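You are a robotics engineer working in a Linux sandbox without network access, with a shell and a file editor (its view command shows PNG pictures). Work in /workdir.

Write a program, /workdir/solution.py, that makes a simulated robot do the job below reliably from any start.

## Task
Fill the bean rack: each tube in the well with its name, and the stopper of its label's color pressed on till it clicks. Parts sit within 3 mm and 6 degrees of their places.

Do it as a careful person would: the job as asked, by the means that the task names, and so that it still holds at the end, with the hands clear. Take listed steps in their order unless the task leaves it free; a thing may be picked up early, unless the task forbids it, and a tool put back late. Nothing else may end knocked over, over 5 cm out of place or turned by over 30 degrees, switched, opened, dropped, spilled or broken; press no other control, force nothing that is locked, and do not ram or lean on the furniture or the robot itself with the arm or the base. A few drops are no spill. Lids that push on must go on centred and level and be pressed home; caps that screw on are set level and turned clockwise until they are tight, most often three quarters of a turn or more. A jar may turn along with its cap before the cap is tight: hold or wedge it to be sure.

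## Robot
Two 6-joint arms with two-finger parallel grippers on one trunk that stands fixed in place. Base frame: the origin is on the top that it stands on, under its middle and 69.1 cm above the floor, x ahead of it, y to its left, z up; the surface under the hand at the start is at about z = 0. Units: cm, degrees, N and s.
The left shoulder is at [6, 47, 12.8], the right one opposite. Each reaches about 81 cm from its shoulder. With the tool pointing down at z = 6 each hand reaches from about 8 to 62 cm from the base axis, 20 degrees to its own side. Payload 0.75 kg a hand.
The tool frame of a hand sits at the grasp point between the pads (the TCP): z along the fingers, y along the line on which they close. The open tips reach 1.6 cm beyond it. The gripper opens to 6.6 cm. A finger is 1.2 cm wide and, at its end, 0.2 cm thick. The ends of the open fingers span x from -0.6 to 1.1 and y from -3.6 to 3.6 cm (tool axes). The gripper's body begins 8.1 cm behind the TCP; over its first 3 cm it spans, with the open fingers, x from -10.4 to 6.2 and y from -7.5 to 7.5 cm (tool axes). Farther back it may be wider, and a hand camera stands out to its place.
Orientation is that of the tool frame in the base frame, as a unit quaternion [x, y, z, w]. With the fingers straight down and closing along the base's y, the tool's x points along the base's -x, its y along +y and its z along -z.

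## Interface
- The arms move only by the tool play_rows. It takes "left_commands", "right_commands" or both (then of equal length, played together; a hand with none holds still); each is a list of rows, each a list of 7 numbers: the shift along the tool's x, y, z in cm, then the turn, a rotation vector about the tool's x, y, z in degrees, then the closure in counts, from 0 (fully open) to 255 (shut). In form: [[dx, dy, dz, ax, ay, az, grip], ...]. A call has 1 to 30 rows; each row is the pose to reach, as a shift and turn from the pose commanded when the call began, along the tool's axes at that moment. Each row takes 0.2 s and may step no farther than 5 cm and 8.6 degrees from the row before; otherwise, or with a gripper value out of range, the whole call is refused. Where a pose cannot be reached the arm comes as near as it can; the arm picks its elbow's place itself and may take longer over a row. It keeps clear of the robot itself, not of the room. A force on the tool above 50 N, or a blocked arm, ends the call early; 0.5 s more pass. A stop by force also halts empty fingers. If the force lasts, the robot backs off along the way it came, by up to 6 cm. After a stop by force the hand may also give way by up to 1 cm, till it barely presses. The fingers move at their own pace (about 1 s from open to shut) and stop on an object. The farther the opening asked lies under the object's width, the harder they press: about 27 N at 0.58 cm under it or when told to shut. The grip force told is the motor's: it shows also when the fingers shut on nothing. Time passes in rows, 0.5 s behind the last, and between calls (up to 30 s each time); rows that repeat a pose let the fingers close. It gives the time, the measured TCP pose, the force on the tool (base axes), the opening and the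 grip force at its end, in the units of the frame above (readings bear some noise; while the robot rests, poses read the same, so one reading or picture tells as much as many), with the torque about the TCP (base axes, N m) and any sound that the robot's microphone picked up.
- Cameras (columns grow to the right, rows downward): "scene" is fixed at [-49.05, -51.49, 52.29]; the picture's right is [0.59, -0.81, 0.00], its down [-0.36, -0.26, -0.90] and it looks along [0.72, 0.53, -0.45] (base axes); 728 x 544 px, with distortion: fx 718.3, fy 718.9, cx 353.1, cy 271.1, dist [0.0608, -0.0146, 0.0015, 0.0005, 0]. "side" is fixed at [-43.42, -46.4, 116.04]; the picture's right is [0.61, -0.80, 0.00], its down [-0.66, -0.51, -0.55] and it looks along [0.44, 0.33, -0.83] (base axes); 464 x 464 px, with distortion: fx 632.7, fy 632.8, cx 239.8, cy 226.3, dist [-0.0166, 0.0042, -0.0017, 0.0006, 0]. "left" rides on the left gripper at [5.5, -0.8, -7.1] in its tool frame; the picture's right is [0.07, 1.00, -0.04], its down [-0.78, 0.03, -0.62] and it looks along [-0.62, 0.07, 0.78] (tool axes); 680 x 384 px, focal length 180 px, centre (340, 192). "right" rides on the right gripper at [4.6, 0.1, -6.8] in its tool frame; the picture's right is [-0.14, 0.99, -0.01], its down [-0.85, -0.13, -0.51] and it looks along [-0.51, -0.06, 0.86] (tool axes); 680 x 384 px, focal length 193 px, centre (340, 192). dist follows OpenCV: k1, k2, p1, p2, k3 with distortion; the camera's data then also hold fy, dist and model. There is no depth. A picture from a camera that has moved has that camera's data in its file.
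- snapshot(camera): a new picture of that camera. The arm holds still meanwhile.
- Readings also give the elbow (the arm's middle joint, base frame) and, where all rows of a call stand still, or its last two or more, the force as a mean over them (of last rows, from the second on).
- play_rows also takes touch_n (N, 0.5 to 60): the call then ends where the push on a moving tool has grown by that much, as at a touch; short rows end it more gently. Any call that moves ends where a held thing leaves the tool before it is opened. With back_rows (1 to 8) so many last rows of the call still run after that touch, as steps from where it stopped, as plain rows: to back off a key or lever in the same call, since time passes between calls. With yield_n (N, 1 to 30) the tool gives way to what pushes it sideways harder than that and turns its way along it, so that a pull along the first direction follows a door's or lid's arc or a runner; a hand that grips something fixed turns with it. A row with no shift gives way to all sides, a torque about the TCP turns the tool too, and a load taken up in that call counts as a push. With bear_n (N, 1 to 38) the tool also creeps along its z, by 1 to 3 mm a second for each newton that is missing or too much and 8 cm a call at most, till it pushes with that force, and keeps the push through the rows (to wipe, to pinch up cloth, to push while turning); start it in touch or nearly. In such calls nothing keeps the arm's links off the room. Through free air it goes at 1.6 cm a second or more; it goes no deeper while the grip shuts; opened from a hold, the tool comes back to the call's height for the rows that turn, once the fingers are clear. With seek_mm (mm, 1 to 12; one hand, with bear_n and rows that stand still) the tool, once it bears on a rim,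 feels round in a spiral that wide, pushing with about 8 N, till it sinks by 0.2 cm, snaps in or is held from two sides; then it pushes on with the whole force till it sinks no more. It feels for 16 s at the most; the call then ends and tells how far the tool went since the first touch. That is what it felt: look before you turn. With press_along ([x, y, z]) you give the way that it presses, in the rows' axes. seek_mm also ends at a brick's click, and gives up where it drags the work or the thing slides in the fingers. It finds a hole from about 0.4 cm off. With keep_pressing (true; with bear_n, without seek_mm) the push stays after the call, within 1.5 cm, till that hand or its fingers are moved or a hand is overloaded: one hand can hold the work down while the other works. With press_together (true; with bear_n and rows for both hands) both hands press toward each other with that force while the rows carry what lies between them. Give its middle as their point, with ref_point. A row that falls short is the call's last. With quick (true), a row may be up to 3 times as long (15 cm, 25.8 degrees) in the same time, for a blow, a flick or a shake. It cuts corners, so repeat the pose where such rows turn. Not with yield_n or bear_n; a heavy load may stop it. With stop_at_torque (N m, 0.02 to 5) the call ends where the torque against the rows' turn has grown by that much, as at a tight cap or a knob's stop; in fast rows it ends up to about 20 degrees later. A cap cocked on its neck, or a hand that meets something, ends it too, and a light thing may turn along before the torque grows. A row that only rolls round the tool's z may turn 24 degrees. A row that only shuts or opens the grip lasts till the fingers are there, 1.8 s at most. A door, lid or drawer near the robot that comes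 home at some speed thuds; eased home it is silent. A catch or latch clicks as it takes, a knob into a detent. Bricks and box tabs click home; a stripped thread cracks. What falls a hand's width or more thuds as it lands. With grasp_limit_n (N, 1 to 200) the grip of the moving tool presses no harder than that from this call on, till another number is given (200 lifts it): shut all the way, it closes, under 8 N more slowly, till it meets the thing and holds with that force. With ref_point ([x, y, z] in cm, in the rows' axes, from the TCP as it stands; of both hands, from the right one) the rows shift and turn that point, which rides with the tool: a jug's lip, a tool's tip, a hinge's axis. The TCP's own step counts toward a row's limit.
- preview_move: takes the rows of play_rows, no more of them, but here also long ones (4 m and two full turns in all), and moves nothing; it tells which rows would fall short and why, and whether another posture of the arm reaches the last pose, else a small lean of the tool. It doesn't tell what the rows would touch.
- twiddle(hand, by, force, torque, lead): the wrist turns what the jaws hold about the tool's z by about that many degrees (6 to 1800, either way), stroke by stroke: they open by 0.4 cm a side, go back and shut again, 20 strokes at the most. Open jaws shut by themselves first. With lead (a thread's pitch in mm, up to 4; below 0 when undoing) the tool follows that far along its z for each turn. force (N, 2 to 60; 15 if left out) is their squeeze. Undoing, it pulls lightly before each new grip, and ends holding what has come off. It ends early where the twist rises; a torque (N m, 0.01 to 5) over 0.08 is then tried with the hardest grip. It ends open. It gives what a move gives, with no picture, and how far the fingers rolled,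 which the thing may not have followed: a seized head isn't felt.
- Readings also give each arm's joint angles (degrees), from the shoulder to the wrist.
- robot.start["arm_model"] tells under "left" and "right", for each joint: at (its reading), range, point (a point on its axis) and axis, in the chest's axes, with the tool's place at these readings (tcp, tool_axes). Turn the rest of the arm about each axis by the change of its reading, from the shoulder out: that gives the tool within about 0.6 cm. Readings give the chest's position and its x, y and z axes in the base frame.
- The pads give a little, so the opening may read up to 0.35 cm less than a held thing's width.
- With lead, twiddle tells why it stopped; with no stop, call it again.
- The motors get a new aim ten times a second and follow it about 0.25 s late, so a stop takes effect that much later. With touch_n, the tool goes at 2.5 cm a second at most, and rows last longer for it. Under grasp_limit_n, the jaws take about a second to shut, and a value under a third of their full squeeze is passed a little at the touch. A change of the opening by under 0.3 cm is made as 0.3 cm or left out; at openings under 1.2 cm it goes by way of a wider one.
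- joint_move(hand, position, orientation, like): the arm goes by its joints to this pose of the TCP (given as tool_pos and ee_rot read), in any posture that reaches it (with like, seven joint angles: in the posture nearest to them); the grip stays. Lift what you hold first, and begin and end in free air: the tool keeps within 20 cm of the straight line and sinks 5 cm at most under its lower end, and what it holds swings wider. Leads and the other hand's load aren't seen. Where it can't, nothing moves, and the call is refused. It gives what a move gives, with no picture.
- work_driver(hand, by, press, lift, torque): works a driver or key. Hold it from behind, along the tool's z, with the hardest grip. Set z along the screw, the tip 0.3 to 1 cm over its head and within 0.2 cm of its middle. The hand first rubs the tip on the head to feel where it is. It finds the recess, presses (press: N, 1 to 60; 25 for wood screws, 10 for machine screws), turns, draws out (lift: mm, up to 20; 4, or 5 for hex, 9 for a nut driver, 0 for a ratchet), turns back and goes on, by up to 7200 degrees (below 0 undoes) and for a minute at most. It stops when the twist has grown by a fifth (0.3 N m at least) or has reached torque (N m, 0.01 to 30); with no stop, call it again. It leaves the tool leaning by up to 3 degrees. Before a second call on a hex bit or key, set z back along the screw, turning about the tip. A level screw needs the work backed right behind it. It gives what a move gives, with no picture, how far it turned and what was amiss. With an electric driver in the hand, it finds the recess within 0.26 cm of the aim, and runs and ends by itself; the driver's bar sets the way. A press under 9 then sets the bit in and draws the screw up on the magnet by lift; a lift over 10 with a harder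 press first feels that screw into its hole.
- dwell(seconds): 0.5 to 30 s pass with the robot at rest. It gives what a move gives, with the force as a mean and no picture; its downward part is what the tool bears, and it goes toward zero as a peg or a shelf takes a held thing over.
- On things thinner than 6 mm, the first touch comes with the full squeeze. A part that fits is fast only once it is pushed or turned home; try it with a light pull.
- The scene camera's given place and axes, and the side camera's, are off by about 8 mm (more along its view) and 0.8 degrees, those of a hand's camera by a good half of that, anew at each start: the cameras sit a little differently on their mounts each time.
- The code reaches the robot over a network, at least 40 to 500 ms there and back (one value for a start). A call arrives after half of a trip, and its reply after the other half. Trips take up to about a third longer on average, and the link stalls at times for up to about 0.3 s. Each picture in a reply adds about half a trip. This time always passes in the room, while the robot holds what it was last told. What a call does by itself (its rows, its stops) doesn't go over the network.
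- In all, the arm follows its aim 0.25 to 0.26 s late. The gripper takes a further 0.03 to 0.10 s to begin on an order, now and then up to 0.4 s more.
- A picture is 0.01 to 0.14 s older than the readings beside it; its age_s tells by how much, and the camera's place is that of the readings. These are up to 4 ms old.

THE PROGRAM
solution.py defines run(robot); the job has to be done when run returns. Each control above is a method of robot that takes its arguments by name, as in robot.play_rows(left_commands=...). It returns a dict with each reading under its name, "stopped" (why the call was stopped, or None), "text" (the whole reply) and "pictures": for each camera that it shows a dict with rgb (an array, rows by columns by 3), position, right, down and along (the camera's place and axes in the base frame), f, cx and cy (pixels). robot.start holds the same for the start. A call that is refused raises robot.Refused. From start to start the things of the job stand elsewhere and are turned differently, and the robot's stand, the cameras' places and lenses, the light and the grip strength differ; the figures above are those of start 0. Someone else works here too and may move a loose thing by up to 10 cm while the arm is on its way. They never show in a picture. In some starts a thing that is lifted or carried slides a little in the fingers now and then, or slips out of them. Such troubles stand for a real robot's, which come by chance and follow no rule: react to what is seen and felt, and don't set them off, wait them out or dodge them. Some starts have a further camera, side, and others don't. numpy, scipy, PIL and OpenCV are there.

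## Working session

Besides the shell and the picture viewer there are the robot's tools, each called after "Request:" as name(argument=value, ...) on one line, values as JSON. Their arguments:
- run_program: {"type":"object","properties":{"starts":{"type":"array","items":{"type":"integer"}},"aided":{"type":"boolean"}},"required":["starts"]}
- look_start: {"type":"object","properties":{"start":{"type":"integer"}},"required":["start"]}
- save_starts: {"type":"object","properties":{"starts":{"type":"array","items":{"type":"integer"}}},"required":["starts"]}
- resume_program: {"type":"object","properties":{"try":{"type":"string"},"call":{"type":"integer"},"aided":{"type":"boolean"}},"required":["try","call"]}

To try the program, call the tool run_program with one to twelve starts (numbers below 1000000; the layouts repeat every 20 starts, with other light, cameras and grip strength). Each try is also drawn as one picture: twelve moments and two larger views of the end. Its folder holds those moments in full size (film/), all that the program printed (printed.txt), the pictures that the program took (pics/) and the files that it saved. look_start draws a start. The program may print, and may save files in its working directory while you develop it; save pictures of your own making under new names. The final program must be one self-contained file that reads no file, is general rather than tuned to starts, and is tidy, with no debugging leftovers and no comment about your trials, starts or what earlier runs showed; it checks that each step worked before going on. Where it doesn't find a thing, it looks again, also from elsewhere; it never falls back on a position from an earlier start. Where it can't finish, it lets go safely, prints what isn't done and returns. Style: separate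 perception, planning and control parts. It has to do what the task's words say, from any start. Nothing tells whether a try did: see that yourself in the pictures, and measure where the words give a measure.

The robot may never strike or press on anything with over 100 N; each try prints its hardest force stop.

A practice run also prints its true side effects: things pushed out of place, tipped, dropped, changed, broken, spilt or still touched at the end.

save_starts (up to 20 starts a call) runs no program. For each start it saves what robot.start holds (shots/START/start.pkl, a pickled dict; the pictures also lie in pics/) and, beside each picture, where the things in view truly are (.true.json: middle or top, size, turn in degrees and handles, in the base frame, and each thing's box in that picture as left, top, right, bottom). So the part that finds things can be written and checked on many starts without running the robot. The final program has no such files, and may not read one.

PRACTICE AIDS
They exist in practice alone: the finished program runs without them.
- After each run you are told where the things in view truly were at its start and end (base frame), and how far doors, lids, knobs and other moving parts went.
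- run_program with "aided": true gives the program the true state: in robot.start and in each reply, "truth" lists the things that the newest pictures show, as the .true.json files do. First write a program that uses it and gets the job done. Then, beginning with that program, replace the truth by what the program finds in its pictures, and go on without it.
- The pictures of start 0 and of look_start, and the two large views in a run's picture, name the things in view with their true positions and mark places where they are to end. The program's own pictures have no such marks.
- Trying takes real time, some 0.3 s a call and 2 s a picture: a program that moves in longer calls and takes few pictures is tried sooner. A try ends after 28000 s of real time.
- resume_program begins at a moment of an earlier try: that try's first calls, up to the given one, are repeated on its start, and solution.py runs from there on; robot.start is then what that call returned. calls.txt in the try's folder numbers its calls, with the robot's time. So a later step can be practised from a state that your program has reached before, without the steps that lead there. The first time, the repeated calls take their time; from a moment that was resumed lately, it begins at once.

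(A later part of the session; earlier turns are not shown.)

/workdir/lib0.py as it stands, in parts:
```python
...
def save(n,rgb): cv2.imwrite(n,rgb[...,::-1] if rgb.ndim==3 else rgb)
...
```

```bash
cd /workdir && sed -n '/^class Job/,$p' solution.py
```

```text
class Job:
    """Looks, picks the next part, carries it to its seat, checks, and looks anew after every setback."""

    # Poses of the left hand, mirrored for the right one: x, y, z, heading and lean.
    PARK = (27, 42, 32, -15, 0)
    LADEN_PARKS = ((34, 38, 37), (32, 40, 31))
    LOOKOUTS = (((40, 9, 31, -35, 25), (24, 8, 32, -10, 12), (13, 22, 32, -30, 0), (32, 22, 32, -125, 10),
                 (50, 26, 31, -80, 15), (38, 30, 32, 5, 15)),
                ((30, 28, 32, -60, 20), (14, 14, 32, -60, 10), (33, 4, 31, -70, 25), (46, 16, 31, -20, 25),
                 (42, 22, 31, -140, 5), (24, 24, 32, 40, 5)))
    MOST_STEPS, MOST_SETBACKS, MOST_IDLE = 60, 16, 4

    def __init__(self, robot):
        start = robot.start
        chest = np.round(start["chest position"], 1)
        kinematics = {hand: Kinematics(start["arm_model"][hand], chest) for hand in HANDS}
        self.link, self.sight = Link(robot), Perception(start["pictures"], kinematics)
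        self.world = self.sight.world
        self.arms = {hand: Arm(self.link, hand, kinematics[hand], self.world) for hand in HANDS}
        self.planner = Planner(self.world, self.sight.clutter, self.arms)
        self.attempts, self.presses, self.misfits = collections.Counter(), collections.Counter(), set()
        self.surveyed, self.idle = False, 0

    # ---- moving

    def travel(self, arm, goal):
        legs = self.planner.route(arm.hand, arm.pose, goal, self.planner.outline(arm.opening, arm.part))
        if legs is None:
            raise Setback(f"the {arm.hand} hand finds no free way")
        stopped = arm.follow(legs, stride=2.5 if arm.part else 3.5)
        self.check_hold(arm)
        if stopped or norm(arm.pose.pos - goal.pos) > 2.5:
            raise Setback(f"the {arm.hand} hand did not arrive: {stopped}")

    def settle(self, arm, goal, within=0.3):
        """Go straight to a near pose in free air, and again till the hand is close enough."""
        for leeway in (2.0, 1.3, 1.3, 1.3):
            leg = self.planner.line(arm.hand, arm.pose, goal)
            if leg is None:
                raise Setback(f"the {arm.hand} hand cannot reach that far")
            stopped = arm.follow([leg], stride=1.2)
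            self.check_hold(arm)
            miss = norm(arm.pose.pos - goal.pos)
            if stopped or miss > leeway:
                raise Setback(f"the {arm.hand} hand is held back")
            if miss < within:
                break

    def rise(self, arm, height):
        poses = self.planner.climb(arm.hand, arm.pose, arm.pose.pos[2] + height)[1:]
        if poses:
            arm.follow([self.planner.joints(arm.hand, poses)[0]], stride=1.5, afresh=False)
        self.check_hold(arm)

    def check_hold(self, arm):
        part = arm.part
        if part and arm.opening < 2.2:
            arm.part = part.hold = None
            part.known = False
            raise Setback(f"the {part} slipped out of the fingers")

    def posture(self, arm, x, y, z, heading, lean):
        side = 1 if arm.hand == "left" else -1
        return Pose(np.array([x, side * y, z], float), tool_axes(math.radians(side * heading), math.radians(lean)))

    def can_go(self, arm, goal):
        return self.planner.route(arm.hand, arm.pose, goal, self.planner.outline(arm.opening, arm.part)) is not None

    def park(self, arm):
        goals = [self.posture(arm, *self.PARK)]
        if arm.part:
            lean = math.degrees(math.atan2(-arm.pose.axes[2, 0], -arm.pose.axes[2, 2]))
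            goals = [self.posture(arm, *place, self.PARK[3], share * lean)
                     for share in (1, 0.5, 0) for place in self.LADEN_PARKS]
        if all(norm(arm.pose.pos - goal.pos) > 3 for goal in goals):
            self.travel(arm, next((goal for goal in goals[:-1] if self.can_go(arm, goal)), goals[-1]))

    def make_way_for(self, arm):
        for other in self.arms.values():
            if other is not arm:
                self.park(other)

    # ---- looking

    def survey(self):
        """Look the whole table over, from more places if need be, and bring the world up to date."""
        shots, arms = [], sorted(self.arms.values(), key=lambda arm: arm.pose.pos[2] + (arm.hand == "left"))
        narrowed = [arm for arm in arms if not arm.part and arm.opening_asked < FULL_OPENING]
        for arm in narrowed:
            self.rise(arm, 6)
        self.park(arms[0])
        for arm in narrowed:
            arm.open_to(FULL_OPENING)
        for lookouts in self.LOOKOUTS:
            for arm in arms[::-1]:
                for lookout in () if arm.part else lookouts + (self.PARK,):
                    pose = self.posture(arm, *lookout)
                    if self.can_go(arm, pose):
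                        self.travel(arm, pose)
                        shots.append(self.link.shot(arm.hand))
                self.park(arm)
            complete = self.sight.take_in([self.link.shot(name) for name in self.sight.fixed_cameras] + shots)
            if complete and not self.idle:
                break
        self.surveyed = True

    def look(self, arm, wanted=(), fixed=False):
        """Look from the hand, and from a fixed camera if asked. A setback if things are not where they were."""
        shots = [self.link.shot(name) for name in [arm.hand] + self.sight.fixed_cameras[:fixed]]
        seen, gone = self.sight.follow(shots, arm.part, arm.pose)
        for part in gone + [part for part in wanted if part not in seen]:
            raise Setback(f"the {part} is not where it was")

    def undone(self):
        return [part for part in self.world.parts[1:]
                if not self.sight.seated(part) or part.kind == "stopper" and part not in self.link.clicked]

    # ---- handling

    def pick(self, arm, part, grasp):
        world, planner = self.world, self.planner

        def grip():
            return planner.grip(part, world.pose(part), grasp.height, grasp.axes)

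        clear = 5.0 if part.kind == "tube" else 3.2
        self.travel(arm, planner.climb(arm.hand, grip().raised(clear), world.table + 15)[-1])
        self.look(arm)
        self.travel(arm, grip().raised(clear))
        world.loosen(part, [0.2, 0.2, 0.01, 0.001, 0.001, 0.001])
        self.look(arm, [part])
        self.settle(arm, grip().raised(0.6), within=0.45)
        self.settle(arm, grip())
        label_hidden = part.kind == "tube" and grasp.lean < -0.5
        self.look(arm, [] if label_hidden else [part])
        arm.open_to(0.0)
        width = 2 * part.radius * world.scale[0]
        if not width - 0.6 < arm.opening < width + 0.3:
            arm.open_to(RELEASE_OPENING)
            raise Setback(f"the fingers did not get hold of the {part}")
        hold = arm.pose.inverse() @ world.pose(part)
        arm.part, part.hold = part, hold.shifted(-hold.apply(grasp.height * UP) * [0, 1, 0])
        self.rise(arm, 3.5)
        self.look(arm)

    def holding_at(self, part, foot, axes, axis=UP):
        """The tool pose, with about these axes, at which the held part has its foot here and this axis."""
        axes = turn_onto(axes @ part.hold.axes[:, 2], axis) @ axes
        return Pose(foot - axes @ part.hold.pos, axes)

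    def let_go(self, arm, pose, spread):
        part = arm.part
        arm.part = part.hold = None
        self.world.put(part, pose, spread)
        arm.open_to(RELEASE_OPENING)
        self.rise(arm, 6.0 if part.kind == "tube" else 4.5)
        arm.open_to(FULL_OPENING)

    def lower(self, arm, floor, depth=0.0, stir=0.0):
        """Lower the held part with a light push to the floor of a hole this deep. Returns how far it stays above."""
        foot, give = arm.part.hold.pos, np.clip(arm.give(5), 0.7, 1.2)
        aimed = left = arm.pose.apply(foot)[2] - floor
        while (target := max(min(left, depth) - give, -0.3)) < aimed - 0.25:
            arm.sink(aimed - target, foot, stir)
            self.check_hold(arm)
            aimed, left, stir = target, arm.pose.apply(foot)[2] - floor, 0.0
        return left

    def insert(self, arm, axes):
        """Lower the held part into its seat; where it lands on the rim, lift it, look again and stir it more widely."""
        world, part = self.world, arm.part
        depth, leeway = (RACK_HEIGHT - WELL_FLOOR, 0.8) if part.kind == "tube" else (PLUG_DEPTH, 0.4)
        depth *= world.scale[2]

        def over_rim(height):
            return self.holding_at(part, self.sight.seat(part)[0], axes).raised(depth + height)

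        self.travel(arm, self.planner.climb(arm.hand, over_rim(2.0), over_rim(5.0).pos[2])[-1])
        for stir in (0.12, 0.25, 0.25, 0.4, 0.4, 0.55):
            self.look(arm, [world.rack], fixed=True)
            self.settle(arm, over_rim(1.2), within=0.45)
            self.look(arm, [world.rack], fixed=True)
            seat = self.sight.seat(part)[0]
            self.settle(arm, over_rim(0.45))
            arm.centre(part.hold.pos, seat)
            if self.lower(arm, seat[2], depth, stir) < leeway or part in self.link.clicked:
                return
            self.rise(arm, 2.0)
        self.misfits.add(part)
        raise Setback(f"the {part} does not go into the {self.sight.seat(part)[1]}")

    def jostled(self):
        """Work at the rack may have pushed it, and what stands in it, a little."""
        self.world.loosen(self.world.rack, [0.15, 0.15, 0.001, 0.0001, 0.0001, 0.01])
        for part in self.world.parts[1:]:
            if self.sight.seated(part):
                self.world.loosen(part, [0.15, 0.15, 0.02, 0.002, 0.002, 0.001])

    def seat_tube(self, arm, axes):
        tube = arm.part
        self.insert(arm, axes)
        self.let_go(arm, Pose(self.sight.seat(tube)[0], np.eye(3)), [0.05, 0.05, 0.1, 0.005, 0.005, 0.001])
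        self.jostled()
        self.look(arm, [tube, self.world.rack], fixed=True)

    def seat_stopper(self, arm, axes):
        self.link.worked_on = stopper = arm.part
        self.insert(arm, axes)
        try:
            arm.bear_down((6, 12, 18, 24, 29, 34, 38), lambda: stopper in self.link.clicked)
        finally:
            self.let_go(arm, Pose(self.sight.seat(stopper)[0], np.eye(3)), [0.05, 0.05, 0.15, 0.03, 0.03, 0.001])
        self.jostled()
        self.look(arm, [stopper], fixed=True)

    def press_home(self, stopper):
        """Press on a stopper with shut fingers till it clicks; one that sits askew and won't is to be set on anew."""
        world = self.world
        cost, hand, axes, tip = self.planner.press(stopper)
        if cost == math.inf:
            self.misfits.add(stopper)
            raise Setback(f"no hand gets at the {stopper}")
        arm = self.arms[hand]
        self.make_way_for(arm)
        self.travel(arm, Pose(world.point(stopper, CAP_TOP * UP) - axes @ tip, axes).raised(3.5))
        self.look(arm, [stopper])
        top = world.point(stopper, CAP_TOP * UP)
        arm.open_to(0.0)
        self.settle(arm, Pose(top - axes @ tip, axes).raised(0.6))
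        arm.centre(tip, top)
        self.link.worked_on = stopper
        self.presses[stopper] += 1
        arm.sink(arm.pose.apply(tip)[2] - top[2] + 0.25, tip)
        arm.bear_down((8, 15, 21, 27, 32, 36, 40, 44), lambda: stopper in self.link.clicked)
        self.rise(arm, 3.5)
        arm.open_to(FULL_OPENING)
        self.jostled()
        world.loosen(stopper, [0.05, 0.05, 0.15, 0.05, 0.05, 0.001])
        self.look(arm, [stopper], fixed=True)
        if stopper not in self.link.clicked:
            if world.tilt(stopper) > 4 or self.presses[stopper] > 1:
                self.misfits.add(stopper)
            raise Setback(f"the {stopper} did not click")

    def set_down(self, arm, spot, axes):
        """Put the held part on the table, the way up that it has with these tool axes."""
        part = arm.part

        def resting():
            rest = self.world.resting(part, spot, axes @ part.hold.axes[:, 2])
            return self.holding_at(part, rest.pos, axes, rest.axes[:, 2])

        self.travel(arm, resting().raised(4.0))
        self.look(arm, fixed=True)
        self.settle(arm, resting().raised(0.6))
        if self.lower(arm, resting().apply(part.hold.pos)[2]) > 0.6:
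            raise Setback(f"the {part} does not come down on the table")
        self.let_go(arm, resting() @ part.hold, [0.4, 0.4, 0.04, 0.005, 0.005, 0.05])
        self.look(arm, [part])

    def deliver(self, arm, way):
        if way.spot is not None:
            self.set_down(arm, way.spot, way.axes)
        elif arm.part.kind == "tube":
            self.seat_tube(arm, way.axes)
        else:
            self.seat_stopper(arm, way.axes)

    def unload(self, arm, may_seat=False):
        """Bring a part that a setback has left in the hand to its seat, or else to a free spot."""
        way = self.planner.way_on(arm.hand, arm.part, self.sight.seat(arm.part) if may_seat else None)
        if not way:
            raise Setback(f"there is no room to put the {arm.part} down")
        self.make_way_for(arm)
        self.surveyed &= way.spot is None
        self.deliver(arm, way)

    def carry(self, part, way):
        arm = self.arms[way.grasp.hand]
        self.attempts[part] += 1
        self.surveyed &= self.world.tilt(part) < 14
        self.make_way_for(arm)
        self.pick(arm, part, way.grasp)
        self.link.clicked.discard(part)
        self.misfits.discard(part)
        self.deliver(arm, way)

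    def shove(self, way):
        """Slide a part that no grip fits out into the open."""
        arm, part = self.arms[way.hand], way.part
        self.surveyed = False
        self.make_way_for(arm)
        self.travel(arm, self.planner.climb(arm.hand, way.start, self.world.table + 27)[-1])
        arm.open_to(0.0)
        self.travel(arm, way.start.raised(4.0))
        self.look(arm)
        self.settle(arm, way.start)
        self.settle(arm, way.end, within=1.0)
        part.known = False

    def ready(self, part):
        """Whether a part's seat is known and waits for it."""
        return self.sight.knows_seats() and (part.kind == "tube" or self.sight.seated(self.sight.seat(part)[1]))

    def advance(self):
        """Do the next step: tubes first, then their stoppers."""
        for arm in self.arms.values():
            if arm.part:
                self.attempts[arm.part] += 1
                hopeful = arm.part not in self.misfits and self.attempts[arm.part] % 4 > 0
                return self.unload(arm, hopeful and self.ready(arm.part))
        parts = [part for part in self.undone() if part.known and self.ready(part)]
        for part in parts:
            if self.sight.seated(part) and part not in self.misfits:
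                return self.press_home(part)
        options = []
        for kind in ("tube", "stopper"):
            for part in parts:
                ways = self.planner.ways(part, self.sight.seat(part)) if part.kind == kind else []
                if ways:
                    options.append((part, ways[max(self.attempts[part] - 1, 0) % len(ways)]))
            if any(self.attempts[part] < 4 for part, _ in options):
                break
        self.idle = 0 if options else self.idle + 1
        if options:
            return self.carry(*min(options, key=lambda option: self.effort(*option)))
        shoves = by_cost(shove for part in parts for shove in self.planner.shoves(part))
        if not shoves:
            raise Setback("nothing that is left to do can be seen and reached")
        return self.shove(shoves[(self.idle - 1) % len(shoves)])

    def effort(self, part, way):
        """Fallen parts go first, then far-leaning carries; cramped and stubborn ones last. A parked hand waits."""
        fallen, leaning = self.world.tilt(part) > 14, way.axes[2, 0] < -0.45
        parked = self.arms[way.grasp.hand].pose.pos[2] > 28
        return max(way.cost, 6.0) - 25 * fallen - 2 * leaning + parked + 20 * max(self.attempts[part] - 2, 0)

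    def work(self):
        setbacks = 0
        for _ in range(self.MOST_STEPS):
            try:
                if not (self.surveyed and self.undone()):
                    self.survey()
                    if not self.undone():
                        return
                self.advance()
            except Setback as setback:
                print(f"Setback: {setback}.")
                setbacks, self.surveyed = setbacks + 1, False
                if setbacks >= self.MOST_SETBACKS or self.idle >= self.MOST_IDLE:
                    return

    def ease_down(self, arm):
        """Lower the held part onto whatever is under it, and let go."""
        self.lower(arm, self.world.table, depth=math.inf)
        self.let_go(arm, arm.pose @ arm.part.hold, Tracker.TURNED)

    def finish(self):
        """Put down whatever is still held, on a free spot or else right below, and take the hands away."""
        for arm in sorted(self.arms.values(), key=lambda arm: arm.pose.pos[2]):
            for step, laden in ((self.unload, True), (self.ease_down, True), (self.park, False)):
                try:
                    if bool(arm.part) == laden:
                        step(arm)
                except Setback as setback:
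                    print(f"Setback: {setback}.")


def run(robot):
    job = Job(robot)
    job.work()
    job.finish()
    print("Not done: " + ", ".join(map(str, job.undone())) if job.undone() else "The bean rack is filled.")
```

```bash
cd /workdir && python - <<'P'
from PIL import Image
ims=[Image.open(f'runs/022_start{s}/film.png').convert('RGB').crop((52,600,588,1000)) for s in range(110,119)]
W=Image.new('RGB',(536*3,400*3))
for i,im in enumerate(ims): W.paste(im,((i%3)*536,(i//3)*400))
W.save('tmp/ends022.png')
P
```

```text
(no output)
```

View /workdir/tmp/ends022.png

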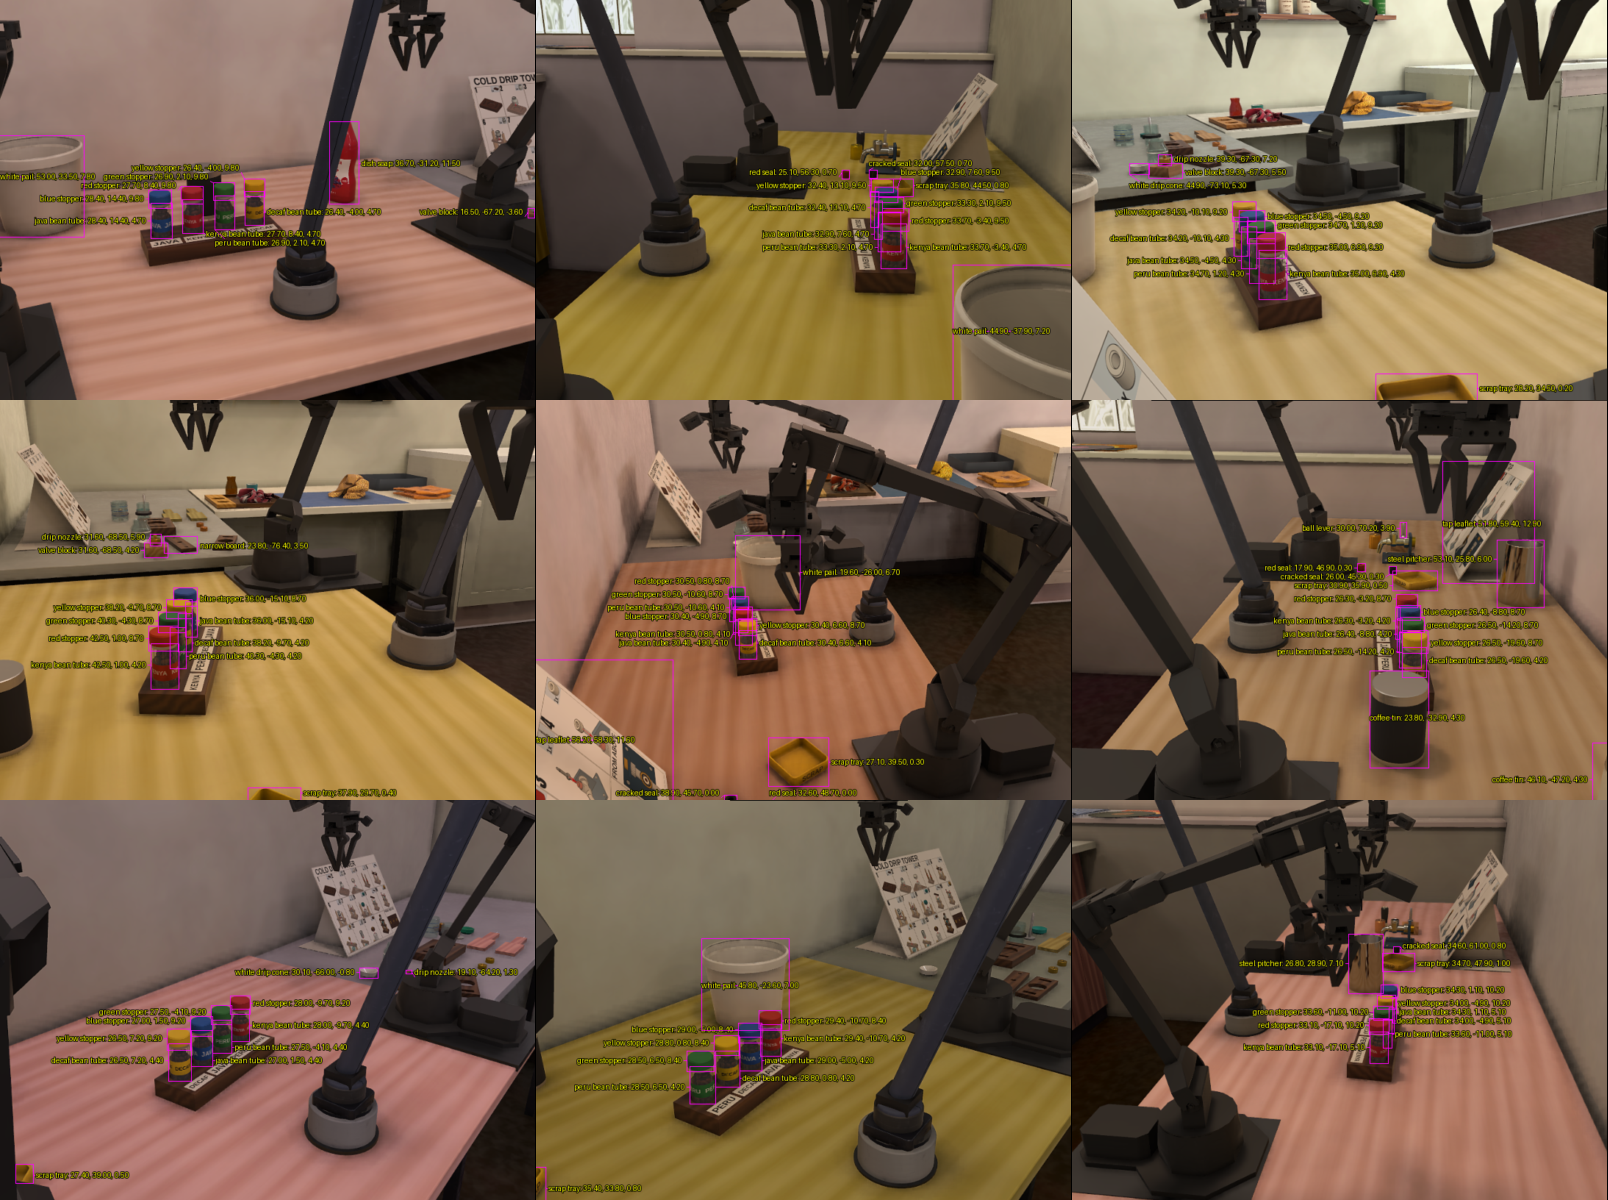

